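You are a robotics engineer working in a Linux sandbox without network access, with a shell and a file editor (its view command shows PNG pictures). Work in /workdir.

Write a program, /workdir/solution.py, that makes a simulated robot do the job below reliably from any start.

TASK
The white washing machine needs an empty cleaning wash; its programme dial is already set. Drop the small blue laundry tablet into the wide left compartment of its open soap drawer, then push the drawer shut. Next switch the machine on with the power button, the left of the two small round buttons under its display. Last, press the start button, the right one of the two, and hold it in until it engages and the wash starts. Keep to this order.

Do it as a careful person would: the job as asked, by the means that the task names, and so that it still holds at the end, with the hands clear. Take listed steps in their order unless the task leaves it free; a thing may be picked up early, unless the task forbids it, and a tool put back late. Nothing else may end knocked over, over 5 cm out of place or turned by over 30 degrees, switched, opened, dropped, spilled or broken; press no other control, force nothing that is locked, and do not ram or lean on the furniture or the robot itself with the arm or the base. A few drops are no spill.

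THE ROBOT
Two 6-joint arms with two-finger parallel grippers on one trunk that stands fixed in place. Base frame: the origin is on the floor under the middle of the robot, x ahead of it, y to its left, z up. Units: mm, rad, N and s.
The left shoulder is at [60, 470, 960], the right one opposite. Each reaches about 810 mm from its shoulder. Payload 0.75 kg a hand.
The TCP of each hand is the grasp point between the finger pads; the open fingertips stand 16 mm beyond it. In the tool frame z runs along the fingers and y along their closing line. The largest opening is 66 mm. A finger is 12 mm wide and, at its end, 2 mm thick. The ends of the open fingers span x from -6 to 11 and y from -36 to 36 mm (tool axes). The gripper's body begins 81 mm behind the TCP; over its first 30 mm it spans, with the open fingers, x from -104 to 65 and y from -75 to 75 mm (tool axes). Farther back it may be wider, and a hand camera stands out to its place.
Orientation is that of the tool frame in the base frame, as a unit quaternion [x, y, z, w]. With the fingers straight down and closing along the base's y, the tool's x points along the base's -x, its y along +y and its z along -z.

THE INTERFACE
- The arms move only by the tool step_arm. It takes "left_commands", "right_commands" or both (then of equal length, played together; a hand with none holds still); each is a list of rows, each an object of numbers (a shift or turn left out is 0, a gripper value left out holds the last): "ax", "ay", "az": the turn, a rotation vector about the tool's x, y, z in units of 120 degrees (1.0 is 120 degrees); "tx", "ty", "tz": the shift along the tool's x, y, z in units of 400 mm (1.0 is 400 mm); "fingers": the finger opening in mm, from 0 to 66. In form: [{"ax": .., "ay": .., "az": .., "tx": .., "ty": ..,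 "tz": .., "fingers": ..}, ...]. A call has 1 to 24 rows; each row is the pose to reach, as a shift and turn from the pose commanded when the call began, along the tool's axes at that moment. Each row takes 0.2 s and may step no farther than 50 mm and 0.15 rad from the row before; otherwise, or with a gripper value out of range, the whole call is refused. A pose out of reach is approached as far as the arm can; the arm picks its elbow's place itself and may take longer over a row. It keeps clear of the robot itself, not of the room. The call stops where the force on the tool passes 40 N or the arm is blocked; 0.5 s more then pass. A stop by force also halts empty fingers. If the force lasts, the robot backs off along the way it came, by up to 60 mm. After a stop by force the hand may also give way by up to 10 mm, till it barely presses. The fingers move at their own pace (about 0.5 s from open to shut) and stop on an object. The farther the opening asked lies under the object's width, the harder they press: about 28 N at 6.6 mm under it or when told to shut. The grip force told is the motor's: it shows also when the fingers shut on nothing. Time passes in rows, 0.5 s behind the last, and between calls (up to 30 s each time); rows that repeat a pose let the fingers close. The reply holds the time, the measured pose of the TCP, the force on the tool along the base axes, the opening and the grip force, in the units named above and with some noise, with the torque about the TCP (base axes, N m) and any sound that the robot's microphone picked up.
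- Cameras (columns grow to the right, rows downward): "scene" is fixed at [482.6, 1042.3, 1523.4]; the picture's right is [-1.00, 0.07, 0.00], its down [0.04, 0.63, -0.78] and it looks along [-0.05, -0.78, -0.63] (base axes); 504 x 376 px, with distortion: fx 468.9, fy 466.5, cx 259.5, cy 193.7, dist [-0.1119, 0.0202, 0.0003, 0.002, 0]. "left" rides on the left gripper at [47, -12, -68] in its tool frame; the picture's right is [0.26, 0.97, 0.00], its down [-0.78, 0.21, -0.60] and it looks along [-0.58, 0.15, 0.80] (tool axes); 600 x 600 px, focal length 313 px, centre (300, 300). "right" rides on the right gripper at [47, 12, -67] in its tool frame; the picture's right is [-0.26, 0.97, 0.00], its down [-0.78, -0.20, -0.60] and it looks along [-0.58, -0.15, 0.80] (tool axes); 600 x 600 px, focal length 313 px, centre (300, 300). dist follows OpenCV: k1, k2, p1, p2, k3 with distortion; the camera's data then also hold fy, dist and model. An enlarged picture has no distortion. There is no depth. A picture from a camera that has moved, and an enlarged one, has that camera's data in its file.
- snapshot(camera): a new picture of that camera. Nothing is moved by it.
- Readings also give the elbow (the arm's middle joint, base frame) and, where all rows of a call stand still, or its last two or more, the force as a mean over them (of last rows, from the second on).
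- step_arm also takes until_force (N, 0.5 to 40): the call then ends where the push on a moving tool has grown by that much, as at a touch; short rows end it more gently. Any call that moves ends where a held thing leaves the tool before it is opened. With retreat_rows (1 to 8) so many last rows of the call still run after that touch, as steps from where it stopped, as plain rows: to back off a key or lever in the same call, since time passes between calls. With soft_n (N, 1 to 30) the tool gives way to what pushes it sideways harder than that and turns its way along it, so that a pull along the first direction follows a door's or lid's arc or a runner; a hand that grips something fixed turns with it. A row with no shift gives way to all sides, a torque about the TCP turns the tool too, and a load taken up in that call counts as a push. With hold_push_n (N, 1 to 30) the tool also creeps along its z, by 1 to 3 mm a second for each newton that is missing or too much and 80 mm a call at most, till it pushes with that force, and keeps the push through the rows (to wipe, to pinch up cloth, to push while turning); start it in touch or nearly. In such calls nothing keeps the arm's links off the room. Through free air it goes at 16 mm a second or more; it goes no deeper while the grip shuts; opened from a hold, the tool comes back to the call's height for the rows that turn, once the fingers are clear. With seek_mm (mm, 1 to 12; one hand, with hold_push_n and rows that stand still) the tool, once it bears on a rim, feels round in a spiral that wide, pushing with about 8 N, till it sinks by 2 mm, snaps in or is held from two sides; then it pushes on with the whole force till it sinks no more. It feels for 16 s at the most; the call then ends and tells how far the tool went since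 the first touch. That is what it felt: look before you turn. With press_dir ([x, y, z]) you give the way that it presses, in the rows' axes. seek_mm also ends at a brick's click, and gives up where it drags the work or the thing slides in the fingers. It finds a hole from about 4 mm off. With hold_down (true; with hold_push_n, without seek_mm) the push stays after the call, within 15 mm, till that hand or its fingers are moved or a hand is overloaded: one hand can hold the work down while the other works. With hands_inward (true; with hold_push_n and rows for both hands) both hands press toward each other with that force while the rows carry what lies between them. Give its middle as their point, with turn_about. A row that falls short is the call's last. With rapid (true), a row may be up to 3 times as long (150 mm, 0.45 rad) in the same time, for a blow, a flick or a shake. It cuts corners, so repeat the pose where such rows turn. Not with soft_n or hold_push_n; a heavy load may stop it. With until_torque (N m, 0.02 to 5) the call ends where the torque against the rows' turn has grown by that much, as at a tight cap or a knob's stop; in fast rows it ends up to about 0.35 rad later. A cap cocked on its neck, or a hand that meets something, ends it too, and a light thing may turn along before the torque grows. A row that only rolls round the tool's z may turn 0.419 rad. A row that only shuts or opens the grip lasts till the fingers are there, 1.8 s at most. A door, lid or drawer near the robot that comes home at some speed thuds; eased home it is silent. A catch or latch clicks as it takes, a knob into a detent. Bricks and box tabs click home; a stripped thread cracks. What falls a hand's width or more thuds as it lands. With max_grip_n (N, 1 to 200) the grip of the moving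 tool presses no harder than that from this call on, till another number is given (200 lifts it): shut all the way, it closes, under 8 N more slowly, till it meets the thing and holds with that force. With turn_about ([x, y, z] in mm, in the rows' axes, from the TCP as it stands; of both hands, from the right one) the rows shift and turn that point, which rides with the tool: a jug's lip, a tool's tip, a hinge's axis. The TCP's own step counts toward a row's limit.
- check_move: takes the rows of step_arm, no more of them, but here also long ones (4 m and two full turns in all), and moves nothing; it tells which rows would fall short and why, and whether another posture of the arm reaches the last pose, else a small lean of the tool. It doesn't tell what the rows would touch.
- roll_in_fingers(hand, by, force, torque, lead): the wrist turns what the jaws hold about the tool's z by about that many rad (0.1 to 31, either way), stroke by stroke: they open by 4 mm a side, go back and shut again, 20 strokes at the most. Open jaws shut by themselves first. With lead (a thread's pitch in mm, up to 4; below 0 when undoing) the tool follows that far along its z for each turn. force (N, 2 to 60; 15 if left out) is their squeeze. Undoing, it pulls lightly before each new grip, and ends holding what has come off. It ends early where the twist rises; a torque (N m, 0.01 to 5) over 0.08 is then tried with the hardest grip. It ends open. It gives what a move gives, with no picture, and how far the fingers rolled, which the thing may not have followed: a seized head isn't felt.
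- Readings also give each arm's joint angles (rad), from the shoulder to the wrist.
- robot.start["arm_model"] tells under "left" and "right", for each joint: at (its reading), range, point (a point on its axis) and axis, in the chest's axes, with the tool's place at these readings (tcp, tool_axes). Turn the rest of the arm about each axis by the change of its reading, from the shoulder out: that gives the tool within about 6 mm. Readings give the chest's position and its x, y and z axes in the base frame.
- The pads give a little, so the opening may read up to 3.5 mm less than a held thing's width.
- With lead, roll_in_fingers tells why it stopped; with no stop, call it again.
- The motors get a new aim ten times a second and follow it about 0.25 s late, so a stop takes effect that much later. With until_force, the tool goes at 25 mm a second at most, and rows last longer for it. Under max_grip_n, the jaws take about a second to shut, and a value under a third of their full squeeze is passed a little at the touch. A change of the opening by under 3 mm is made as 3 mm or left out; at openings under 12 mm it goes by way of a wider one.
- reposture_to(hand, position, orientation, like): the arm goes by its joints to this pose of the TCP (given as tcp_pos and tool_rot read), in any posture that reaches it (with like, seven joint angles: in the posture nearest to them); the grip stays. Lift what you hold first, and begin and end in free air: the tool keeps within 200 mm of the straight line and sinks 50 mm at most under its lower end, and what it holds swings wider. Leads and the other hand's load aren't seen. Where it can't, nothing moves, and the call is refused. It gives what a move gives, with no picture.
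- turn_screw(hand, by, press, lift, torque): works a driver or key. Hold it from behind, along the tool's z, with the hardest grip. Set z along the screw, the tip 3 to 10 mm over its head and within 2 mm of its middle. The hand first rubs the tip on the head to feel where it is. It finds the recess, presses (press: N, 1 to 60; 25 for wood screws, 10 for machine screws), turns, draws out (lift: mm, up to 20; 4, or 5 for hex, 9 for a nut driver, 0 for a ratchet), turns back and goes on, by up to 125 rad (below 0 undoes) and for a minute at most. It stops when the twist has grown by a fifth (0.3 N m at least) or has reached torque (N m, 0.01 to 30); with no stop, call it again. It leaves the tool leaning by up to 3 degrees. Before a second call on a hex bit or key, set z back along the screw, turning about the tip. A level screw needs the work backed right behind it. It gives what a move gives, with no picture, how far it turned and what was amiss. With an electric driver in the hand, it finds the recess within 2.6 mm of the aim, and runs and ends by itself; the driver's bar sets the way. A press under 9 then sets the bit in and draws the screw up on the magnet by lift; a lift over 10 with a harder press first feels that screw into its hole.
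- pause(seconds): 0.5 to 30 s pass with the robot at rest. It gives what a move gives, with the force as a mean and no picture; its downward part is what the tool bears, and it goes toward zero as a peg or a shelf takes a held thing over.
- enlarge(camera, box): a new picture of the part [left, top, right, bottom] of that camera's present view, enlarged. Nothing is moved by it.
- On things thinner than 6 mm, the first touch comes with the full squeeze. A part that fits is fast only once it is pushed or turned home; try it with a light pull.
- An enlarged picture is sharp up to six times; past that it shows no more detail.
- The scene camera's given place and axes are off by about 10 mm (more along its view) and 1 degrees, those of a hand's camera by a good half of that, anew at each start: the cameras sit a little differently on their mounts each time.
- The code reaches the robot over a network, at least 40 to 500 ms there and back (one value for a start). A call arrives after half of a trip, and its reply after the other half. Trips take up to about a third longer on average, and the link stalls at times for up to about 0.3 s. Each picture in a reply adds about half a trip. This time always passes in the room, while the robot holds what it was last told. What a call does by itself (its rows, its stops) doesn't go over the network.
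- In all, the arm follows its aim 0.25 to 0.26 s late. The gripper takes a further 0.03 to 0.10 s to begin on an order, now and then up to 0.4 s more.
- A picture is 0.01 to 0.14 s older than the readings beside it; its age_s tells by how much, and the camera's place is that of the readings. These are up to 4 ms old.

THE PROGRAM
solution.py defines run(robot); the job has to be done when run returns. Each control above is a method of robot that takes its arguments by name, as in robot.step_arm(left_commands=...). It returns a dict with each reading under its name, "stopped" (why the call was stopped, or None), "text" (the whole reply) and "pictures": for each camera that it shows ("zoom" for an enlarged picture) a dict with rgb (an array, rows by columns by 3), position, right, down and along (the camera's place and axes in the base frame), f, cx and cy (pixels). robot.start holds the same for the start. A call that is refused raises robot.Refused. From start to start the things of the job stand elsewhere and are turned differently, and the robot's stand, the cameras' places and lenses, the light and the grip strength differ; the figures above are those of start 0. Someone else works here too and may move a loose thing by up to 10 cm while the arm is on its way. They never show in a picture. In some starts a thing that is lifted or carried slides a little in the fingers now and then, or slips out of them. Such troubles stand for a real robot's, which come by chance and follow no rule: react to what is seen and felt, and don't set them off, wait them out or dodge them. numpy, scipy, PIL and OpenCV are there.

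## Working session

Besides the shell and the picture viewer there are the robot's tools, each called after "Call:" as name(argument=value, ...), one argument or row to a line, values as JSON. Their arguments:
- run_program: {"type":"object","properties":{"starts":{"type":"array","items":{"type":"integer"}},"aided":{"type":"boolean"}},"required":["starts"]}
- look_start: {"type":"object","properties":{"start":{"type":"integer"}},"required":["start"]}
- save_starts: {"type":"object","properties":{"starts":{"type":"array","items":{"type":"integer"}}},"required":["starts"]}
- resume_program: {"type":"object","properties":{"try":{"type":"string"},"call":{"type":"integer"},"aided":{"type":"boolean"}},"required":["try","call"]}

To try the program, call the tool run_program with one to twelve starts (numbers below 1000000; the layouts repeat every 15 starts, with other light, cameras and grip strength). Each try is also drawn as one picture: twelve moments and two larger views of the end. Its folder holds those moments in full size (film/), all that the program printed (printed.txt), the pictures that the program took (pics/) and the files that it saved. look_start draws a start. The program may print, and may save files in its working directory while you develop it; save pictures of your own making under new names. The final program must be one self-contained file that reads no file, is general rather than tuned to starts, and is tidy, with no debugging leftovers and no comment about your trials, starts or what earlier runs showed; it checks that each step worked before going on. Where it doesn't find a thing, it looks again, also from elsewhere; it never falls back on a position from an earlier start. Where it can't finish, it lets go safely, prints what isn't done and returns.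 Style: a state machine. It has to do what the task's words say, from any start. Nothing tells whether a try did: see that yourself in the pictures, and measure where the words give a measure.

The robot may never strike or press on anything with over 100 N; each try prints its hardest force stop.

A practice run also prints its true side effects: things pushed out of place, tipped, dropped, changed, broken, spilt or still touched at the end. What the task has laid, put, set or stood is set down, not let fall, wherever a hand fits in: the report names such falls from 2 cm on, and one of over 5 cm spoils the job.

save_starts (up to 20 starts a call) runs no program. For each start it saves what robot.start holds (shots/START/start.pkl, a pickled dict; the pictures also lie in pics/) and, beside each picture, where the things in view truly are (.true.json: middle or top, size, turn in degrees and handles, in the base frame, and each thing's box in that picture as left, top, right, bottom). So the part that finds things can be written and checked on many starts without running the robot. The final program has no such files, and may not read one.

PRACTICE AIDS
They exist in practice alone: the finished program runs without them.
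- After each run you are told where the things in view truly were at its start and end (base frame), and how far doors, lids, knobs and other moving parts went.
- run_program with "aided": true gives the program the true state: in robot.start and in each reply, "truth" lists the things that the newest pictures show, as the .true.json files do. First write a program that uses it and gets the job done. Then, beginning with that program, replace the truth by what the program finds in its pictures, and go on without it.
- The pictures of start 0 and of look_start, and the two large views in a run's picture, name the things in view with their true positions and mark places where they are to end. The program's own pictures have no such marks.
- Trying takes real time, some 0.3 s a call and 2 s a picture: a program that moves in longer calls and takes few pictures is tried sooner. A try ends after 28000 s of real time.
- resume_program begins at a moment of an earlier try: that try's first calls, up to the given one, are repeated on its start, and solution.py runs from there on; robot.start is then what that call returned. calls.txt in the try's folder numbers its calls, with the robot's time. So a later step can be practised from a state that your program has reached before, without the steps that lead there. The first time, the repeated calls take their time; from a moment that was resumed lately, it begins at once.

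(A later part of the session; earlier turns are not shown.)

```bash
cd /workdir; cat build.sh; wc -l src/*.py; cat src/c_job.py
```

```text
cd /workdir; if [ "$1" = final ]; then cat src/a_vision.py src/b_arm.py src/c_job.py > solution.py; else cat src/a_vision.py src/b_arm.py src/c_job.py src/z_wrap.py $1 > solution.py; fi; python3 -c "import ast;ast.parse(open('solution.py').read())"; wc -l solution.py
  435 src/a_vision.py
  131 src/b_arm.py
   75 src/c_exp1.py
  340 src/c_job.py
   55 src/z_wrap.py
 1036 total


# ------------------------------------------------------------------ the job

STEPS = ("the tablet is not in the wide compartment", "the drawer is not shut",
         "the machine is not switched on", "the wash is not started")
OPEN = 66
CARRY_Z = TOP_Z + 53
OVER_WIDE = np.array([-85.0, 226.0, CARRY_Z])
INTO_WIDE = tool_axes(-90, 0)
PAD = np.array([2.7, 0, 3])  # the point of the tool that takes the tablet's middle
TIP = np.array([0.5, -1, 16.5])  # the point of the shut fingers that pushes
LEAN = 36
DRAWER_FRONT = np.array([PANEL.low[0], DRAWER_Y, 798])
DRAWER_PUSHES = ((3, 14), (5, 40), (7, None), (9, None))  # mm a row, and the force that ends the push
PRESS_TILT = 68
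PRESS_POSTURE = [0.5, 0.6, 0, 2.1, 0, -0.8, 0]


class Job:
    """The state machine: each state does one step, checks it, and returns the next state."""

    def __init__(self, robot):
        self.robot = robot
        self.left, self.right = Arm(robot, "left"), Arm(robot, "right")
        self.slide = DRAWER_OPEN
        self.tablet = None
        self.error_at_drawer = None
        self.digits = None
        self.done = 0
        self.visits = Counter()

    def run(self):
        state = self.find_washer
        try:
            while state:
                state = state()
        except (Trouble, self.robot.Refused) as trouble:
            print(f"Stopped: {trouble}. Not done: {'; '.join(STEPS[self.done:]) or 'the hands are not clear'}.")
            self.let_go()

    def attempt(self, what, most):
        """Count a try at something; returns how many there were before."""
        self.visits[what] += 1
        if self.visits[what] > most:
            raise Trouble(f"could not {what}")
        return self.visits[what] - 1

    # -------------------------------------------------------------- finding things

    def find_washer(self):
        """Locate the washer roughly: by the scene camera, or else by the left hand's from several places."""
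        self.right.move(Pose(np.array([280.0, -350, 1060]), tool_axes(0, 0)), within=30)
        for left in (None, None, 500, 250, 0):
            if left is not None:
                self.left.move(Pose(np.array([300.0, left, 1120]), tool_axes(0, 10)), within=30, fingers=OPEN)
            view = self.scene_view() if left is None else self.left.snapshot()
            washer = locate_washer(view, 10 if left is None else 36)
            if washer:
                self.left.washer = self.right.washer = washer
                self.tablet = tablet_on_top(view)
                return self.look_over
            if left is None:
                self.left.move(Pose(np.array([220.0, 560, 1150]), tool_axes(0, 0)), within=30)
        raise Trouble("could not find the washing machine")

    def scene_view(self):
        picture = self.robot.snapshot(camera="scene")["pictures"]["scene"]
        return View(picture, self.left.washer.inverse() @ camera_pose(picture))

    def look_over(self):
        """From above the drawer, tie the left hand to the washer and see how far the drawer stands out."""
        for place in ((-190, 190, 1040), (-250, 230, 1080), (-200, 120, 1090)):
            self.left.move(Pose(np.array(place, float), tool_axes(0, 0)), within=25, fingers=OPEN)
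            view, fit = self.left.look(self.slide, 54, (25, 4, 6))
            if fit:
                self.slide = fit.slide
                self.right.error[:3] = self.left.error[:3]
                seen = tablet_on_top(view)
                self.tablet = self.tablet if seen is None else seen
                return self.line_up
        raise Trouble("could not make out the soap drawer")

    def views_into_drawer(self):
        """Views of the open drawer from one place after another, each of which ties the left hand to it."""
        for offset in ((0, 0, 15), (-25, -30, 25), (-50, 0, 50)):
            self.left.move(Pose(OVER_WIDE + offset, INTO_WIDE), within=12, fingers=OPEN)
            view, fit = self.left.look(self.slide, 32, (7, 3, 4))
            if fit:
                self.slide = fit.slide
                yield view

    def line_up(self):
        """Measure the hand's error over the wide compartment while no tablet blocks the camera's view."""
        elsewhere = self.left.error
        if next(self.views_into_drawer(), None) is None:
            self.attempt("make out the wide compartment", 1)
            return self.look_over
        self.error_at_drawer, self.left.error = self.left.error, elsewhere
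        return self.search if self.tablet is None else self.pick

    def search(self):
        """Look for the tablet on the washer's top: where it last was, and then from elsewhere."""
        self.attempt("find the tablet", 8)
        arm, spots = self.left, [] if self.tablet is None else [self.tablet]
        for spot in spots + [np.array([50, y, TABLET_Z]) for y in (190, 70, -50)]:
            axes = arm.axes_to(spot, 25)
            arm.move(Pose(spot - axes @ (50, 0, 250), axes), within=20, fingers=OPEN)
            view, _ = arm.look(self.slide, 30, (6, 3, 1))
            self.tablet = tablet_on_top(view)
            if self.tablet is not None:
                return self.pick
        view = self.scene_view()
        register(view, self.slide, 20, (25, 2, 0.5))
        self.tablet = tablet_on_top(view)
        return self.check_drop if self.tablet is None else self.pick

    # -------------------------------------------------------------- the tablet

    def grasp_pose(self, arm, back):
        """The hand round the tablet, or drawn back from there; it leans as much as the reach asks for."""
        lean = np.degrees(np.arcsin(np.clip((arm.reach_to(self.tablet) - 560) / 200, 0, 1)))
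        axes = arm.axes_to(self.tablet, np.clip(lean, LEAN, 62 if back < 150 else 45))
        return Pose(self.tablet + Z * 4 - axes @ (PAD + Z * back), axes)

    def sight_tablet(self, arm):
        """Where the tablet stands as this hand sees it from close by, or None."""
        view = arm.snapshot()
        seen = tablet_on_top(view, self.tablet[2])
        if seen is None:
            return None
        seen = range_tablet(view, seen)
        return np.r_[seen[:2], np.clip(seen[2], TABLET_Z - 18, TABLET_Z + 18)]

    def pick(self):
        """Close in on the tablet, looking again at each stop, and grip it."""
        self.attempt("get hold of the tablet", 8)
        arm = self.left
        arm.move(self.grasp_pose(arm, 200), within=12, fingers=OPEN)
        for back, leeway in ((110, np.inf), (45, 25), (0, 14)):
            seen = self.sight_tablet(arm)
            if seen is None or np.linalg.norm(seen - self.tablet) > leeway:
                self.tablet = self.tablet if seen is None else seen
                self.draw_back(arm, 110)
                return self.search if seen is None else self.pick
            self.tablet = seen
            arm.move(self.grasp_pose(arm, back), within=6 if back else 2.5, stride=30 if back else 15)
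        if np.linalg.norm(arm.way_to(self.grasp_pose(arm, 0))[0]) < 10:
            arm.grip(0)
            if arm.holds and arm.opening > 25:
                arm.step(Z * 40 + 8 * unit(arm.shoulder - arm.pose.place), stride=20)
                return self.carry
            arm.grip(OPEN)
        self.draw_back(arm, 110)
        return self.search

    def carry(self):
        """Carry the tablet along the top and out over the wide compartment alone, and stand the hand upright."""
        self.attempt("carry the tablet to the drawer", 8)
        arm = self.left
        (x, y, _), axes = arm.pose
        inset = np.clip(x, 30, 45)
        corner = np.array([inset, OVER_WIDE[1], CARRY_Z])
        lean = arm.axes_to(corner, LEAN)
        for goal in (Pose(np.array([x, y, CARRY_Z]), axes), Pose(np.array([inset, y, CARRY_Z]), axes),
                     Pose(corner, lean), Pose(OVER_WIDE, lean), Pose(OVER_WIDE, INTO_WIDE)):
            arrived = arm.holds and arm.move(goal, stride=25, headroom=20)
            if not arm.holds:
                return self.lost
            if not arrived:
                return self.carry
        return self.drop

    def lost(self):
        """The tablet has left the fingers: get clear of it and look where it went."""
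        arm = self.left
        self.tablet = np.r_[arm.pose.place[:2], TABLET_Z]
        arm.move(Pose(arm.pose.place + Z * 60, arm.pose.axes), within=15, fingers=OPEN)
        return self.search if self.tablet[0] > -10 else self.check_drop

    def drop(self):
        """Lower the tablet to just over the floor of the wide compartment and let go."""
        arm = self.left
        arm.error = self.error_at_drawer
        for z in (TOP_Z, TOP_Z - 15, TRAY_FLOOR_Z + 31):
            if arm.holds:
                arm.move(Pose(np.r_[OVER_WIDE[:2], z], INTO_WIDE), within=4, stride=15, tries=5)
        arm.grip(48)
        arm.move(Pose(np.r_[arm.pose.place[:2], CARRY_Z], INTO_WIDE), within=12, stride=20, headroom=20)
        return self.check_drop

    def check_drop(self):
        """Look into the drawer: the tablet has to lie in the wide compartment."""
        self.attempt("see the tablet in the drawer", 4)
        seen = None
        for view in self.views_into_drawer():
            seen = tablet_in_drawer(view, self.slide)
            if seen is not None and WIDE_Y[0] < seen[1] < WIDE_Y[1]:
                self.done = 1
                return self.face_drawer
        if seen is not None:
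            raise Trouble("the tablet has fallen into a narrow compartment")
        self.tablet = None
        return self.search

    # -------------------------------------------------------------- the drawer

    def at_drawer(self, offset):
        """The left hand's pose with its fingertips on the drawer's front, above the handle, or beside there."""
        axes = tool_axes(0, LEAN)
        return Pose(DRAWER_FRONT - X * self.slide + offset - axes @ TIP, axes)

    def face_drawer(self):
        """Bring the left hand down before the drawer, lining it up by eye."""
        for offset, window in (((-60, 0, 110), 32), ((-55, 0, 10), 16)):
            self.left.move(self.at_drawer(offset), within=8, stride=30, fingers=OPEN)
            fit = self.left.look(self.slide, window, (6, 3, 3))[1]
            self.slide = fit.slide if fit else self.slide
        return self.shut_drawer

    def shut_drawer(self):
        """Ease the drawer in with the shut fingers, and press it home: its catch clicks, or it is seen to be flush."""
        arm = self.left
        before = self.attempt("shut the drawer", 3)
        arm.grip(0)
        arm.move(self.at_drawer(-X * 22), within=4, stride=20)
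        easing = [(-out, 5, 14) for out in np.arange(20, self.slide, 40)[::-1]]
        for depth, stride, force in easing + [(35, *push) for push in DRAWER_PUSHES[before:before + 2]]:
            arm.step(DRAWER_FRONT + X * depth - arm.pose.at(TIP), stride=stride, until_force=force)
            if arm.clicked:
                break
        latched = arm.clicked
        self.slide = 0 if latched else max(0, DRAWER_FRONT[0] - arm.pose.at(TIP)[0] - 10)
        arm.move(self.at_drawer((-100, 0, 30)), within=12, stride=25, fingers=OPEN)
        if not latched:
            fit = arm.look(self.slide, 16, (4, 2, 8))[1]
            self.slide = max(self.slide, fit.slide if fit else 5)
            if self.slide > 3.5:
                return self.shut_drawer
        self.done = 2
        arm.move(Pose(arm.washer.inverse().at((290, 450, 1050)), tool_axes(0, 10)), within=30)
        return self.face_buttons

    # -------------------------------------------------------------- the buttons

    def facing(self, point, back):
        """The right hand's pose with its fingertips on this point of the washer's front, or drawn back."""
        axes = self.right.axes_to(point, PRESS_TILT)
        return Pose(point - axes @ (TIP + Z * back), axes)

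    def face_buttons(self):
        """Bring the right hand before the display and tie it to the washer."""
        arm, middle = self.right, (POWER + START) / 2
        arm.move(Pose(middle + (-200, -40, 190), arm.axes_to(middle, 10)), within=30, fingers=OPEN)
        arm.reposture(self.facing(middle + Z * 20, 140), PRESS_POSTURE)
        for offset in ((0, 0, 20), (0, 50, 50), (0, -40, 40)):
            arm.move(self.facing(middle + offset, 140), within=25)
            if arm.look(0, 54, (20, 4, 0.5))[1]:
                return self.switch_on
        raise Trouble("could not make out the display and its buttons")

    def read_display(self):
        """The glowing part of the display's digits, seen between the open fingers."""
        digits = np.array([0, np.mean(DIGITS_Y), np.mean(DIGITS_Z)])
        for offset, back in ((-12, 85), (5, 70), (20, 100)):
            self.right.move(self.facing(digits + Z * offset, back), stride=30, fingers=OPEN)
            view, fit = self.right.look(0, 20, (5, 2, 0.5))
            glow = read_digits(view) if fit else None
            if glow is not None:
                return glow
        raise Trouble("could not read the display")

    def press(self, button, seconds, firmness):
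        """Line up on a button by eye and push it in, keeping the tips on its middle, till it clicks or resists."""
        arm = self.right
        for back, window in ((70, 20), (35, 12)):
            arm.move(self.facing(button, back), within=4, stride=25, fingers=OPEN)
            arm.look(0, window, (4, 2, 0.5))
        arm.grip(0)
        arm.move(self.facing(button - X * 14, 0), within=2, stride=10)
        arm.step(button - X * 7 - arm.pose.at(TIP), stride=4)
        idle, since_click = arm.push, 0
        for _ in range(16):
            stopped = arm.step((button - arm.pose.at(TIP)) * (0, 1, 1) + X * 2)
            since_click += since_click > 0 or arm.clicked
            if stopped or since_click > 1 + firmness or arm.push - idle > 14 + 6 * firmness:
                break
        if seconds:
            arm.take(self.robot.pause(seconds=seconds))
        arm.move(self.facing(button - X * 15, 30), within=12, stride=20)

    def switch_on(self):
        """Press the power button till the display is lit."""
        self.digits = self.read_display()
        if self.digits.mean() > 0.05:
            self.done = 3
            return self.start_wash
        self.press(POWER, 0, self.attempt("switch the machine on", 3))
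        return self.switch_on

    def start_wash(self):
        """Hold the start button in; the wash runs once the time on the display counts down."""
        before = self.attempt("start the wash", 3)
        self.press(START, 4 + 2 * before, before)
        for _ in range(3):
            digits = self.read_display()
            if digits.mean() <= 0.05:
                self.done = 2
                return self.switch_on
            if digits_differ(self.digits, digits):
                self.done = 4
                return self.finish
            self.right.take(self.robot.pause(seconds=3))
        return self.start_wash

    def finish(self):
        self.right.move(Pose(self.right.pose.place + (-70, 0, 110), self.right.pose.axes), within=25)
        print("The tablet is in the drawer, the drawer is shut and the wash is running.")

    # -------------------------------------------------------------- getting clear

    @staticmethod
    def draw_back(arm, distance):
        arm.move(arm.pose @ Pose(-Z * distance, np.eye(3)), within=20, stride=25)

    def let_go(self):
        """Set the tablet down on what lies below it, and draw the hands back from the washer."""
        try:
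            if self.left.holds:
                self.left.step(-Z * (self.left.pose.place[2] - TRAY_FLOOR_Z), stride=8, until_force=12)
                self.left.grip(48)
            for arm in (self.left, self.right):
                if arm.pose.place[2] < CARRY_Z + 60:
                    self.draw_back(arm, 120)
        except self.robot.Refused as refusal:
            print(f"The hands could not be drawn back: {refusal}")


def run(robot):
    Job(robot).run()
```

```bash
cd /workdir; cat src/b_arm.py; cat src/z_wrap.py; cat dev/x_dist.py; cat dev/plan.json
```

```text
# ------------------------------------------------------------------ an arm

class Trouble(Exception):
    """The job cannot go on."""


class Arm:
    """One arm with its camera, moved in the washer's frame."""

    def __init__(self, robot, hand):
        self.robot, self.hand = robot, hand
        self.washer = Pose(np.zeros(3), np.eye(3))
        self.error = np.zeros(6)
        self.take(robot.start)
        picture = robot.start["pictures"][hand]
        self.given_mount = self.read.inverse() @ camera_pose(picture)
        self.mount, self.mount_fit = self.given_mount, 0.6
        self.calibrate(picture)

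    def take(self, reply):
        self.reply = reply
        self.read = Pose(np.array(self.reading("tcp_pos"), float),
                         Rotation.from_quat(self.reading("tool_rot")).as_matrix())
        self.opening = self.reading("opening")
        return reply["stopped"]

    def reading(self, name):
        return self.reply[f"{self.hand}_{name}"]

    @property
    def pose(self):
        """Where the tool truly is."""
        return (self.washer.inverse() @ self.read).nudged(self.error)

    @property
    def shoulder(self):
        return self.washer.inverse().at((60, 470 if self.hand == "left" else -470, 960)) + self.error[:3]

    def reach_to(self, place):
        return np.linalg.norm((place - self.shoulder)[:2])

    def axes_to(self, place, tilt):
        """Axes of the tool as it leans by tilt from the shoulder toward this place."""
        ahead = place - self.shoulder
        return tool_axes(np.degrees(np.arctan2(ahead[1], ahead[0])), tilt)

    def step(self, shift=(0, 0, 0), spin=(0, 0, 0), fingers=None, stride=45, rest=1, until_force=None):
        """One call: shift along the washer's axes, spin about the tool's; returns why it stopped, or None."""
        shift = self.read.axes.T @ self.washer.axes @ shift
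        count = max(1, int(np.ceil(max(np.linalg.norm(shift) / stride, np.linalg.norm(spin) / 0.13))))
        whole = np.r_[shift / 400, np.divide(spin, 2 * np.pi / 3)]
        grip = {} if fingers is None else {"fingers": fingers}
        limit = {} if until_force is None else {"until_force": until_force}
        rows = [dict(zip(("tx", "ty", "tz", "ax", "ay", "az"), (whole * i / count).tolist()), **grip)
                for i in range(1, min(count, 24 - rest) + 1)]
        return self.take(self.robot.step_arm(**{self.hand + "_commands": rows + rows[-1:] * rest}, **limit))

    def way_to(self, goal, headroom=0):
        """The shift and spin to a pose; being up to headroom above it counts as being level with it."""
        shift = goal.place - self.pose.place
        shift[2] -= np.clip(shift[2], -headroom, 0)
        return shift, turn_of(self.pose.axes.T @ goal.axes)

    def move(self, goal, within=8, stride=45, fingers=None, headroom=0, tries=10):
        """Go to a pose, and correct till the readings are there; returns whether they are."""
        gain, stops = 1.0, 0
        if fingers is not None and abs(fingers - self.opening) > 4:
            self.step(*self.way_to(goal, headroom), fingers, stride, rest=2)
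        for _ in range(tries):
            shift, spin = self.way_to(goal, headroom)
            if np.linalg.norm(shift) < within and np.linalg.norm(spin) < 0.05:
                return True
            before, holding = self.pose.place, self.holds
            stops += bool(self.step(shift * gain, spin, None, stride))
            if stops > 1 or holding and not self.holds:
                return False
            moved = np.linalg.norm(self.pose.place - before)
            if moved < 4 and "out of reach" in self.reply["text"]:
                break
            gain = 1.6 if moved < 0.4 * np.linalg.norm(shift) < 3 else 1.0
        return np.linalg.norm(self.way_to(goal, headroom)[0]) < 2 * within

    def reposture(self, goal, like):
        """Go to a pose by the joints, in the posture nearest to like."""
        target = self.washer @ Pose(goal.place - self.error[:3], goal.axes)
        self.take(self.robot.reposture_to(hand=self.hand, position=target.place.tolist(), like=like,
                                          orientation=Rotation.from_matrix(target.axes).as_quat().tolist()))

    def grip(self, opening):
        self.step(fingers=opening, rest=2)

    @property
    def holds(self):
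        return 22 < self.opening < 43 and self.reading("finger_force") > 5

    @property
    def push(self):
        """The force with which the tool pushes into the washer's front, with the joints' friction in it."""
        return -self.washer.axes[:, 0] @ self.reading("contact_force")

    @property
    def clicked(self):
        return "click" in self.reply["text"]

    def calibrate(self, picture):
        if self.opening > 60:
            mount, fit = calibrate_camera(picture, self.given_mount, self.opening)
            if fit > self.mount_fit:
                self.mount, self.mount_fit = mount, fit

    def snapshot(self):
        """A view from the hand's camera, posed by the corrected readings."""
        picture = self.robot.snapshot(camera=self.hand)["pictures"][self.hand]
        self.read = camera_pose(picture) @ self.given_mount.inverse()
        self.calibrate(picture)
        view = View(picture, self.pose @ self.mount)
        for side in (-1, 1):
            view.hide((FINGER_HULL + Y * self.opening / 2) * (1, side, 1), self.mount)
        if self.holds:
            view.hide(np.array(list(product((-18, 24), (-17, 17), (-16, 26)))), self.mount)
        return view

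    def look(self, slide, window, spread):
        """Take a picture and correct the readings by the washer's edges in it; returns the view and the fit."""
        view = self.snapshot()
        fit = register(view, slide, window, spread)
        if fit:
            self.error = (view.pose @ self.mount.inverse()).change_from(self.washer.inverse() @ self.read)
        return view, fit


# ---- development wrapper
import pickle as _pk
np.set_printoptions(precision=1,suppress=True,linewidth=200)
_OUT=[]
def _p(*a):_OUT.append(' '.join(map(str,a)))
_JOB=[];_VIEWS=[]
class _Proxy:
    def __init__(s,r):s._r=r;s.start=r.start;s.Refused=r.Refused;s.n=0
    def __getattr__(s,n):
        f=getattr(s._r,n)
        def g(**k):
            s.n+=1
            try:r=f(**k)
            except s.Refused as e:
                _p('  #',s.n,n,'REFUSED',e);raise
            if n=='pause':k=dict(k,hand='right')
            if n not in('snapshot','enlarge','check_move'):
                h='left' if 'left_commands' in k or k.get('hand')=='left' else 'right'
                rows=k.get(h+'_commands',[{}]);l=rows[-1]
                extra=[x for x in r['text'].split('\n') if not x.startswith(('left_','right_','time_s','chest','left joints','right joints','truth','stops so far','stopped'))]
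                _p('  #%d %s %s t=%.1f n=%d d=%.1f'%(s.n,n[:4],h[0],r['time_s'],len(rows),400*np.linalg.norm([l.get(a,0) for a in('tx','ty','tz')])),_JOB[0].left.washer.inverse().at(r[h+'_tcp_pos'])+getattr(_JOB[0],h).error[:3],'F',np.array(r[h+'_contact_force']),'op',r[h+'_opening'],r[h+'_finger_force'],(r['stopped'] or '')[:90],' '.join(extra)[:300])
            return r
        return g
_reg=register
def register(view,slide,window,spread):
    prior=view.pose;fit=_reg(view,slide,window,spread)
    _p('  fit',None if fit is None else (round(fit.support),round(float(fit.share),2),round(float(fit.slide),1)),view.pose.change_from(prior))
    _VIEWS.append(dict(rgb=view.rgb,blind=np.packbits(view.blind),f=view.focal,c=view.centre,prior=tuple(prior),pose=tuple(view.pose),slide=slide if fit is None else fit.slide,args=(slide,window,spread),ok=fit is not None))
    return fit
def _trace(n):
    f=getattr(Job,n)
    def g(self,*a):
        _p('STATE',n,*a);return f(self,*a)
    setattr(Job,n,g)
for _n in 'find_washer look_over line_up face_drawer search pick carry lost drop check_drop shut_drawer face_buttons switch_on start_wash finish let_go press'.split():_trace(_n)
_ft=find_tablet
def find_tablet(view,xs,ys,h):
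    r=_ft(view,xs,ys,h);_p('  tablet',r)
    _VIEWS.append(dict(rgb=view.rgb,blind=np.packbits(view.blind),f=view.focal,c=view.centre,pose=tuple(view.pose),slide=180,tab=r,targs=(xs,ys,h)))
    return r
_rt=range_tablet
def range_tablet(view,p):
    r=_rt(view,p);_p('  ranged',r);return r
_rd=read_digits
def read_digits(view):
    r=_rd(view);_p('  digits',None if r is None else round(float(r.mean()),3));_VIEWS[-1]['digits']=r;return r
_dd=digits_differ
def digits_differ(a,b):
    inner=a[2:-2,2:-2];R,C=inner.shape;_p('  differ',round(min(np.mean(inner!=b[i:i+R,j:j+C]) for i,j in product(range(5),repeat=2)),3));return _dd(a,b)
_run=run
def run(robot):
    try:_JOB.append(Job(_Proxy(robot)));_JOB[0].run()
    finally:open('trace.txt','w').write('\n'.join(_OUT)+'\n');_pk.dump(_VIEWS,open('views.pkl','wb'))

# ---- emulated troubles (dev only)
import os as _os
_carry=Job.carry;_st={}
def _mode(self):
    import json
    plan=json.load(open('/workdir/dev/plan.json'));key=tuple(np.round(self.robot.start['left_tcp_pos']).astype(int))
    for k,v in plan.items():
        if np.linalg.norm(np.array(json.loads(k))-key)<4:return v
    _p('nokey',key);return ['none']
def _carry2(self):
    if _st:return _carry(self)
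    _st['x']=1;m=_mode(self);_p('STATE EMUL',m);arm=self.left
    if m[0]=='move':
        old=self.tablet.copy();self.tablet=old+(m[1],m[2],0)
        g=self.grasp_pose(arm,0);arm.move(Pose(g.place+Z*35,g.axes),stride=20);arm.move(g,within=4,stride=10);arm.grip(66);self.draw_back(arm,110)
        self.tablet=old;arm.move(self.grasp_pose(arm,200),within=12);_p('STATE EMULEND')
        real=self.sight_tablet;n=[0]
        def fake(a):
            n[0]+=1
            return old if n[0]<=m[3] else real(a)
        self.sight_tablet=fake
        return self.pick
    if m[0]=='slip':
        mv=arm.move;n=[0]
        def move(goal,**k):
            n[0]+=1
            if n[0]==m[1]:
                mv(Pose(arm.pose.place+(goal.place-arm.pose.place)*m[2],goal.axes),**k);arm.grip(45);arm.grip(0);_p('STATE SLIPPED');return False
            return mv(goal,**k)
        arm.move=move
    return _carry(self)
Job.carry=_carry2
{"[299.0, 746.0, 1078.0]": ["move", 60, -70, 0], "[365.0, 205.0, 1032.0]": ["move", 0, 90, 1], "[273.0, 100.0, 1066.0]": ["move", 20, 90, 3], "[312.0, 168.0, 1115.0]": ["move", -45, -70, 2], "[265.0, 119.0, 1075.0]": ["slip", 3, 0.5], "[329.0, 132.0, 1030.0]": ["slip", 1, 1], "[348.0, 233.0, 1071.0]": ["slip", 4, 0.8], "[316.0, 162.0, 1068.0]": ["slip", 5, 0.6], "[323.0, 724.0, 1079.0]": ["move", 70, -60, 1], "[345.0, 695.0, 1021.0]": ["slip", 4, 0.3]}
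```

```bash
cd /workdir; cat src/a_vision.py
```

```text
"""Start an empty cleaning wash: tablet into the soap drawer, drawer shut, power on, start held in.

All work is planned in the washer's frame: x runs into the machine from its front, y to the left
from the programme dial, z up from the floor. An edge model of the washer is fitted to the pictures;
each fit tells where the hand truly is and so corrects the arm's readings.
"""
from collections import Counter, namedtuple
from itertools import product

import cv2
import numpy as np
from scipy.ndimage import map_coordinates
from scipy.spatial.transform import Rotation

# ------------------------------------------------------------------ the things, in mm

# A box: two corners, the radius of its edges and the faces whose edges do not show.
Box = namedtuple("Box", "low high radius joined weight slides")
TOP_Z = 850.0
LID = Box((0, -303, 832), (550, 293.5, TOP_Z), 2.0, ("z-",), 1.0, False)
BODY = Box((3, -303, 25), (550, 293, 832), 0.0, ("z+", "z-", "x+"), 1.0, False)
PANEL = Box((-0.5, 79.5, 732.7), (19, 290.3, 826), 4.7, (), 1.5, True)
HANDLE = Box((-26, 125.3, 745), (-0.5, 244.7, 768.5), 0.0, ("x+",), 2.0, True)
TRAY = Box((19, 96, 738), (183, 267, 812), 0.0, ("x-", "x+", "z-", "z+"), 0.0, True)
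BOXES = (LID, BODY, PANEL, HANDLE, TRAY)
TRAY_RIMS = ((97.5, 816.6), (138.2, 814.8), (181.8, 814.8), (265.5, 816.6))  # y and z; 3 mm thick
MOUTH = np.array([(0, 100, 829.5), (0, 265, 829.5)])  # the lid's edge over the open drawer
WIDE_Y, TRAY_FLOOR_Z = (184.0, 264.0), 741.0
DRAWER_Y, DRAWER_OPEN = 185.0, 180.0
DISPLAY = np.array([(-1.5, -279, 780.9), (-1.5, -130.6, 780.9), (-1.5, -130.6, 811.8), (-1.5, -279, 811.8)])
DIGITS_Y, DIGITS_Z = (-234, -174), (783, 810)
STRIP = np.array([(1.5, -298, 724), (1.5, 78, 724)])
POWER, START = np.array([-4.0, -155.0, 760.0]), np.array([-4.0, -260.0, 760.0])
BUTTON_RADIUS = 7.8
TABLET_RADIUS, TABLET_HEIGHT = 16.0, 30.0
TABLET_Z = TOP_Z + TABLET_HEIGHT / 2

# One finger in the tool's frame, y counted outward from its pad: the edges that the hand's camera
# sees (from, to, outward, samples) and the corners of its hull.
FINGER_EDGES = (((-2.8, 0.2, 14.7), (-21.5, 5.2, -38.9), (-1, -0.2, 0), 24),
                ((-0.7, 0, 16.5), (6.2, 0, 16.5), (0, 0, 1), 8),
                ((8.1, 2.9, 14.6), (14.2, 14.5, -13.4), (1, 0.2, 0), 24))
FINGER_HULL = np.array([(-2.5, 0, 17), (8, 0, 17), (8, 2, 17), (-2.5, 2, 17), (-29, 6, -58), (-29, 25, -58),
                        (-22, 6, -69), (-22, 25, -69), (15, 18, -20), (18, 24, -38), (29, 5, -57),
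                        (29, 25, -57), (20, 6, -69), (20, 25, -69)], float)

X, Y, Z = np.eye(3)
RING = np.array([(np.cos(angle), np.sin(angle), 0) for angle in np.arange(16) * np.pi / 8])


# ------------------------------------------------------------------ geometry

def unit(v):
    return v / np.linalg.norm(v, axis=-1, keepdims=True)


def turn(rotation_vector):
    return Rotation.from_rotvec(rotation_vector).as_matrix()


def turn_of(matrix):
    return Rotation.from_matrix(matrix).as_rotvec()


def tool_axes(heading, tilt):
    """Axes of a tool that leans from straight down by tilt toward heading (degrees)."""
    return turn(Z * np.radians(heading)) @ turn(Y * np.radians(180 - tilt))


class Pose(namedtuple("Pose", "place axes")):
    def __matmul__(self, other):
        return Pose(self.at(other.place), self.axes @ other.axes)

    def at(self, points):
        return np.asarray(points, float) @ self.axes.T + self.place

    def inverse(self):
        return Pose(-self.place @ self.axes, self.axes.T)

    def nudged(self, change):
        return Pose(self.place + change[:3], turn(np.radians(change[3:6])) @ self.axes)

    def change_from(self, other):
        return np.r_[self.place - other.place, np.degrees(turn_of(self.axes @ other.axes.T))]


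def camera_pose(picture):
    u, _, v = np.linalg.svd(np.array([picture["right"], picture["down"], picture["along"]], float).T)
    return Pose(np.array(picture["position"], float), u @ v)


# ------------------------------------------------------------------ pictures and edges

Edges = namedtuple("Edges", "points along outward weight contrast slides")


def sample(image, pixels):
    return map_coordinates(image, [pixels[..., 1], pixels[..., 0]], order=1, mode="nearest")


class View:
    """A picture without distortion, its camera's pose, and the pixels that the hand itself hides."""

    def __init__(self, picture, pose):
        self.pose, self.focal = pose, picture["f"]
        self.centre = np.array([picture["cx"], picture["cy"]]) - 0.5
        self.rgb = np.ascontiguousarray(picture["rgb"])
        if np.any(picture.get("dist", 0)):
            wanted = np.array([[self.focal, 0, self.centre[0]], [0, self.focal, self.centre[1]], [0, 0, 1]])
            given = wanted.copy()
            given[1, 1] = picture.get("fy", self.focal)
            self.rgb = cv2.undistort(self.rgb, given, np.array(picture["dist"], float), None, wanted)
        self.grey = cv2.GaussianBlur(self.rgb.astype(np.float32).mean(2), (0, 0), 0.8)
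        self.shade = np.log(self.grey + 25)
        self.blind = np.zeros(self.grey.shape, bool)

    def project(self, points, pose=None):
        pose = pose or self.pose
        local = (points - pose.place) @ pose.axes
        return local[..., :2] / np.maximum(local[..., 2:], 3) * self.focal + self.centre

    def shows(self, points, margin=6):
        """Which of these points lie inside the picture and clear of the hand."""
        pixels = self.project(points)
        limit = np.array(self.grey.shape[::-1]) - 1
        inside = ((pixels >= margin) & (pixels <= limit - margin)).all(-1)
        index = np.clip(pixels, 0, limit).round().astype(int)
        ahead = (points - self.pose.place) @ self.pose.axes[:, 2] > 20
        return inside & ahead & ~self.blind[index[..., 1], index[..., 0]]

    def hide(self, points, pose=None):
        """Mark the hull of these points as hidden."""
        hull = cv2.convexHull(self.project(points, pose).astype(np.int32))
        mask = cv2.fillConvexPoly(np.zeros(self.blind.shape, np.uint8), hull, 1)
        self.blind |= cv2.dilate(mask, np.ones((11, 11), np.uint8)) > 0

    def trace(self, edges, pose=None):
        """Pixels of the edges, with their directions and their normals toward the darker side."""
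        pixels = self.project(edges.points, pose)
        along = unit(self.project(edges.points + edges.along, pose) - pixels)
        normal = np.stack([-along[..., 1], along[..., 0]], -1)
        outward = self.project(edges.points + edges.outward, pose) - pixels
        return pixels, along, normal * np.sign((outward * normal).sum(-1, keepdims=True))

    def gradient(self, blur):
        rows, columns = np.gradient(cv2.GaussianBlur(self.shade, (0, 0), blur))
        return np.stack([columns, rows], -1) * ~self.blind[..., None]

    def match(self, edges, reach):
        """For each edge point the step in brightness next to it: its pixel, normal and offset (or nan)."""
        pixels, along, normal = self.trace(edges)
        steps = np.arange(-reach - 1.5, reach + 1.6, 0.5)
        line = pixels[:, None] + normal[:, None] * steps[:, None]
        profile = sum(sample(self.shade, line + side * along[:, None]) for side in (-2, 0, 2)) / 3
        fall = (profile[:, :-4] - profile[:, 4:]) / 2
        before, here, after = fall[:, :-2], fall[:, 1:-1], fall[:, 2:]
        steps = steps[3:-3]
        peak = (here >= before) & (here > after) & (here > edges.contrast[:, None])
        merit = peak * np.sqrt(np.abs(here)) * np.exp(-(steps / reach) ** 2)
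        best = np.arange(len(pixels)), merit.argmax(1)
        bend = np.minimum(before[best] - 2 * here[best] + after[best], -1e-9)
        offset = steps[best[1]] + np.clip((before[best] - after[best]) / bend, -1, 1) / 4
        return pixels + normal * offset[:, None], normal, np.where(peak[best], offset, np.nan)


def box_outline(box, shift, eye):
    """The edges that bound a box as seen from eye: start, end and outward direction."""
    low, high = np.add(box.low, box.radius) + shift, np.subtract(box.high, box.radius) + shift
    for axis, sides in product(range(3), product((-1, 1), repeat=2)):
        across = (axis + 1) % 3, (axis + 2) % 3
        if any("xyz"[a] + "-+"[side > 0] in box.joined for a, side in zip(across, sides)):
            continue
        start, outward = low.copy(), np.zeros(3)
        for a, side in zip(across, sides):
            start[a], outward[a] = (high if side > 0 else low)[a], side
        facing = [(eye[a] - start[a]) * outward[a] > box.radius for a in across]
        if facing[0] != facing[1]:
            end = start.copy()
            end[axis] = high[axis]
            normal = unit(np.cross(start - eye, end - start))
            normal *= np.sign(normal @ outward)
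            yield start + normal * box.radius, end + normal * box.radius, normal


def washer_lines(eye, slide):
    """The washer's edges as seen from eye: start, end, darker side, weight, least contrast, on the drawer."""
    for box in BOXES:
        if slide > 30 or box is not PANEL:
            for line in box_outline(box, -X * slide * box.slides, eye):
                yield *line, box.weight, 0.012, box.slides
    if slide > 60:
        yield *MOUTH, -Z, 2, 0.025, False
    if slide > 60 and eye[2] > TOP_Z:
        for (y, z), side in product(TRAY_RIMS, (-1, 1)):
            yield (32 - slide, y + 1.5 * side, z), (-8, y + 1.5 * side, z), Y * side, 0.5, 0.012, False
    if unit(eye - POWER)[0] < -0.25:
        for i, (start, end) in enumerate(zip(DISPLAY, np.roll(DISPLAY, -1, 0))):
            yield start, end, unit(DISPLAY.mean(0) - (start + end) / 2), 8 if i % 2 else 2, 0.15, False
        yield *STRIP, Z, 1, 0.012, False
        for button, angle in product((POWER, START), np.arange(12) * np.pi / 6):
            if np.linalg.norm(eye - button) < 260:
                outward, along = turn(X * angle)[:, 1:].T
                middle = button + outward * BUTTON_RADIUS
                yield middle - along, middle + along, outward, 2, 0.012, False


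def occluded(points, eye, slide):
    rays = points - eye + 1e-9
    hidden = np.zeros(len(points), bool)
    for box in BOXES:
        shift, inset = -X * slide * box.slides - eye, 1 + 0.35 * box.radius
        near, far = (box.low + shift + inset) / rays, (box.high + shift - inset) / rays
        enter, leave = np.minimum(near, far).max(1), np.maximum(near, far).min(1)
        hidden |= (0 < enter) & (enter < leave) & (enter < 1 - 4 / np.linalg.norm(rays, axis=1))
    return hidden


def washer_edges(view, slide, spacing=5, whole=False):
    """Points on the washer's edges, about spacing pixels apart: those that the view shows, or all."""
    eye, rows = view.pose.place, []
    for start, end, outward, *traits in washer_lines(eye, slide):
        start, end = np.array(start, float), np.array(end, float)
        distance = max(80, np.linalg.norm((start + end) / 2 - eye))
        count = max(1, int(np.linalg.norm(end - start) / distance * view.focal / spacing))
        points = start + np.outer((np.arange(count) + 0.5) / count, end - start)
        rows.append(np.c_[points, np.tile(np.r_[unit(end - start), outward, traits], (count, 1))])
    rows = np.vstack(rows)
    keep = ~occluded(rows[:, :3], eye, slide) & (rows[:, 9] > 0)
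    rows = rows[keep if whole else keep & view.shows(rows[:, :3])]
    return Edges(rows[:, :3], rows[:, 3:6], rows[:, 6:9], *rows[:, 9:].T)


def settle(view, edges, reach, prior, spread, slid=0.0):
    """Move the camera, and slide the drawer, till the edges lie on the steps next to them.

    spread holds how far the pose (mm, degrees) and the slide may be off; returns the change of the slide."""
    targets, normals, offsets = view.match(edges, reach)
    weights = np.r_[edges.weight * np.isfinite(offsets), np.ones(7)]
    scale = np.repeat(spread, (3, 3, 1))

    def misfit(change):
        points = edges.points - np.outer(edges.slides, X) * (change[6] - slid)
        return np.r_[((view.project(points, prior.nudged(change)) - targets) * normals).sum(1), change / scale]

    change = np.r_[view.pose.change_from(prior), slid]
    for _ in range(5):
        errors = misfit(change)
        slopes = np.array([misfit(change + step) - errors for step in np.eye(7) * 0.01]) / 0.01
        trust = weights / (1 + np.r_[errors[:-7] / max(0.8, reach / 3), np.zeros(7)] ** 2)
        change -= np.linalg.solve(slopes * trust @ slopes.T, slopes * trust @ errors)
    view.pose = prior.nudged(change)
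    return change[6]


def agreement(view, edges):
    """The weight of the edge points that the picture bears out."""
    return edges.weight[np.abs(view.match(edges, 3)[2]) < 1.5].sum()


def likely_poses(view, slide, window):
    """The camera poses near the given one under which the washer's edges meet the picture's best."""
    edges = washer_edges(view, slide, 9, whole=True)
    edges = Edges(*(column[view.shows(edges.points, -window) | view.shows(edges.points)] for column in edges))
    gradient = np.pad(view.gradient(2.5), ((1, 1), (1, 1), (0, 0)))
    limit = np.array(gradient.shape[1::-1]) - 1
    shifts = np.array(list(product(range(-window, window + 1, 2), repeat=2)))
    full = np.maximum(edges.contrast, 0.03)
    found = []
    for roll, advance in product(np.linspace(-1, 1, 7) * window / 8, np.linspace(-1, 1, 3) * window / 2.4):
        pose = view.pose @ Pose(Z * advance, turn(Z * np.radians(roll)))
        pixels, _, normals = view.trace(edges, pose)
        index = np.clip(pixels.round().astype(int) + shifts[:, None] + 1, 0, limit)
        falls = -(gradient[index[..., 1], index[..., 0]] * normals).sum(-1)
        scores = np.clip(falls / full, -0.3, 1) @ edges.weight
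        right, down = shifts[scores.argmax()] * 0.9 / view.focal
        found.append((scores.max(), pose @ Pose(np.zeros(3), turn([down, -right, 0]))))
    return [pose for _, pose in sorted(found, key=lambda item: -item[0])[:4]]


Fit = namedtuple("Fit", "support share slide pose")


def register(view, slide, window, spread):
    """Fit the washer to the view and set the view's pose; None, with the pose as it was, if it does not fit."""
    prior, fits = view.pose, []
    for view.pose in likely_poses(view, slide, window) + [prior]:
        slid = 0.0
        for reach in (10, 6, 4, 3):
            slid = settle(view, washer_edges(view, slide + slid), reach, prior, spread, slid)
        edges = washer_edges(view, slide + slid)
        support = agreement(view, edges)
        if np.all(np.abs(np.r_[view.pose.change_from(prior), slid]) < 3 * np.repeat(spread, (3, 3, 1))):
            fits.append(Fit(support, support / max(edges.weight.sum(), 1), slide + slid, view.pose))
    best = max(fits, key=lambda fit: fit.support, default=None)
    good = best is not None and best.support > 60 and best.share > 0.6
    view.pose = best.pose if good else prior
    return best if good else None


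def locate_washer(view, window):
    """Search the floor before the robot for the washer, in a view posed in the base frame.

    Returns the washer's pose and leaves the view posed in the washer's frame, or returns None."""
    camera = view.pose
    gradient = np.pad(view.gradient(2.5), ((1, 1), (1, 1), (0, 0)))
    limit = np.array(gradient.shape[1::-1]) - 1
    candidates = []
    for yaw, left in product(np.radians(np.arange(-24, 25, 4)), range(-400, 400, 200)):
        middle = Pose(np.array([640.0, left + 100, 0]), turn(Z * yaw))
        view.pose = middle.inverse() @ camera
        edges = washer_edges(view, DRAWER_OPEN, 12, whole=True)
        weights = edges.weight * np.where(edges.points[:, 0] < -5, 2, 1) * (edges.points[:, 2] > 700)
        shifts = np.array(list(product(range(-200, 201, 8), range(-104, 105, 8), [0])), float)
        normals = view.trace(edges)[2]
        index = np.clip(view.project(edges.points + shifts[:, None]).round() + 1, 0, limit).astype(int)
        falls = -(gradient[index[..., 1], index[..., 0]] * normals).sum(-1)
        scores = np.clip(falls / np.maximum(edges.contrast, 0.03), -0.3, 1) @ weights
        candidates.append((scores.max(), middle @ Pose(shifts[scores.argmax()], np.eye(3))))
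    results = []
    for _, washer in sorted(candidates, key=lambda item: -item[0])[:4]:
        view.pose = washer.inverse() @ camera
        fit = register(view, DRAWER_OPEN, window, (20, 2, 0.5))
        if fit:
            results.append((fit, washer))
    if not results:
        return None
    fit, washer = max(results, key=lambda item: item[0].support)
    view.pose = fit.pose
    ahead = (camera @ fit.pose.inverse()).axes[:, 0]
    axes = turn(Z * np.arctan2(ahead[1], ahead[0]))
    mouth = np.array([0, DRAWER_Y, TOP_Z])
    return Pose(washer.at(mouth) - axes @ mouth, axes)


def calibrate_camera(picture, mount, opening):
    """Where the hand's camera sits in the tool's frame, from the fingers' edges, and how well they fit."""
    rows = []
    for (start, end, outward, count), side in product(FINGER_EDGES, (-1, 1)):
        mirror = np.array([1, side, 1])
        points = (np.linspace(start, end, count) + Y * opening / 2) * mirror
        rows.append(np.c_[points, np.tile(np.r_[unit(points[-1] - points[0]), -mirror * outward], (count, 1))])
    rows = np.vstack(rows)
    ones = np.ones(len(rows))
    edges = Edges(rows[:, :3], rows[:, 3:6], rows[:, 6:], ones, ones * 0.015, ones * 0)
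    view = View(picture, mount)
    linear, view.shade = view.grey / 100, np.minimum(view.shade, np.log(110))
    shifts = np.array(list(product(np.arange(-21, 21.1, 1.5), repeat=3)))
    index = np.clip(view.project(edges.points - shifts[:, None]).round(), 0, len(linear) - 1).astype(int)
    falls = -(view.gradient(3)[index[..., 1], index[..., 0]] * view.trace(edges)[2]).sum(-1)
    view.pose = Pose(mount.place + shifts[np.clip(falls, -0.02, 0.04).sum(1).argmax()], mount.axes)
    view.shade = linear
    for reach in (10, 6, 4, 3):
        settle(view, edges, reach, mount, (6, 0.3, 1))
    return view.pose, agreement(view, edges) / len(rows)


# ------------------------------------------------------------------ the tablet

def blueness(view):
    """How much bluer each pixel is than the white of the washer."""
    rgb = cv2.GaussianBlur(view.rgb.astype(np.float32), (0, 0), 1.0)
    top = np.array(list(product(range(-150, 300, 10), range(-280, 280, 10), [TOP_Z])))
    top = top[(top[:, 0] > 5) | (top[:, 1] > 100)]
    pixels = view.project(top[view.shows(top)]).round().astype(int)
    colours = rgb[pixels[:, 1], pixels[:, 0]] + 1 if len(pixels) else np.ones((1, 3))
    colours = colours[colours[:, 0] >= np.median(colours[:, 0])]
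    red, green, blue = np.moveaxis(rgb * np.median(colours[:, 2:] / colours, axis=0), -1, 0)
    return np.minimum(blue - red, 1.7 * (blue - green)) / (np.maximum(blue, 110) + 30)


def fit_outline(view, blue, place, shifts, bands):
    """Of these shifts of a place, the one where the tablet's outline best parts blue from the rest."""
    rims = np.vstack([RING * (TABLET_RADIUS - 0.7) + Z * side * (TABLET_HEIGHT / 2 - 0.7) for side in (-1, 1)])
    corners = rims[(view.project(place + rims) @ RING[:, :2].T).argmax(0)]
    outline = np.vstack(np.linspace(corners, np.roll(corners, 1, 0), 3, endpoint=False))
    blue = np.clip(blue, 0, 0.8 * np.median(sample(blue, view.project(place + RING * TABLET_RADIUS / 2))))
    places = place + shifts
    scores = sum(side * sample(blue, view.project(places[:, None] + outline * (1 - side * band))).mean(1)
                 for band, side in product(bands, (-1, 1)))
    return places[scores.argmax()]


def find_tablet(view, xs, ys, height):
    """The middle of the tablet-sized blue spot that stands out most within these ranges, or None."""
    blue = blueness(view)
    places = np.array(list(product(np.arange(*xs, 4.0), np.arange(*ys, 4.0), [height])))
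    places = places[view.shows(places)]
    if not len(places):
        return None
    pixels = view.project(places)[:, None]
    radii = view.focal * TABLET_RADIUS / ((places - view.pose.place) @ view.pose.axes[:, 2])
    circle = RING[:, :2] * radii[:, None, None]
    inside = sum(sample(blue, pixels + circle * scale).mean(1) for scale in (0.2, 0.5, 0.75)) / 3
    around = sample(blue, pixels + circle * 1.75)
    scores = inside - np.maximum((around.mean(1) + np.percentile(around, 80, axis=1)) / 2, 0)
    if scores.max() < 0.055:
        return None
    shifts = np.array(list(product(range(-14, 15), range(-14, 15), [0])))
    return fit_outline(view, blue, places[scores.argmax()], shifts, (0.1, 0.2, 0.35))


def range_tablet(view, place):
    """The tablet's middle by its size in a close view, which does not hang on the camera's height."""
    blue, grid = blueness(view), np.array(list(product(range(-6, 7), repeat=3)))
    for step, bands in ((1, (0.1, 0.2, 0.35)), (0.3, (0.03, 0.06, 0.1))):
        ray = place - view.pose.place
        side = unit(np.cross(ray, Z))
        place = fit_outline(view, blue, place, grid @ [side, unit(np.cross(ray, side)), 0.03 * ray] * step, bands)
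    return place


def tablet_on_top(view, height=TABLET_Z):
    return find_tablet(view, (-16, 210), (-290, 285), height)


def tablet_in_drawer(view, slide):
    return find_tablet(view, (30 - slide, 0), (100, 262), TRAY_FLOOR_Z + TABLET_HEIGHT / 2)


# ------------------------------------------------------------------ the display

def read_digits(view):
    """Which square millimetres of the display's digits glow; None if they are not all in view."""
    ys, zs = np.meshgrid(np.arange(*DIGITS_Y), np.arange(*DIGITS_Z))
    points = np.stack([np.full(ys.shape, DISPLAY[0, 0]), ys, zs], -1)
    if view.shows(points).mean() < 0.98:
        return None
    red, _, blue = (sample(view.rgb[..., i].astype(float), view.project(points)) for i in range(3))
    return (red > max(120, 0.75 * red.max())) & (np.mean(red - blue > 45) > 0.1)


def digits_differ(first, second):
    inner = first[2:-2, 2:-2]
    rows, columns = inner.shape
    return min(np.mean(inner != second[i:i + rows, j:j + columns]) for i, j in product(range(5), repeat=2)) > 0.05
```

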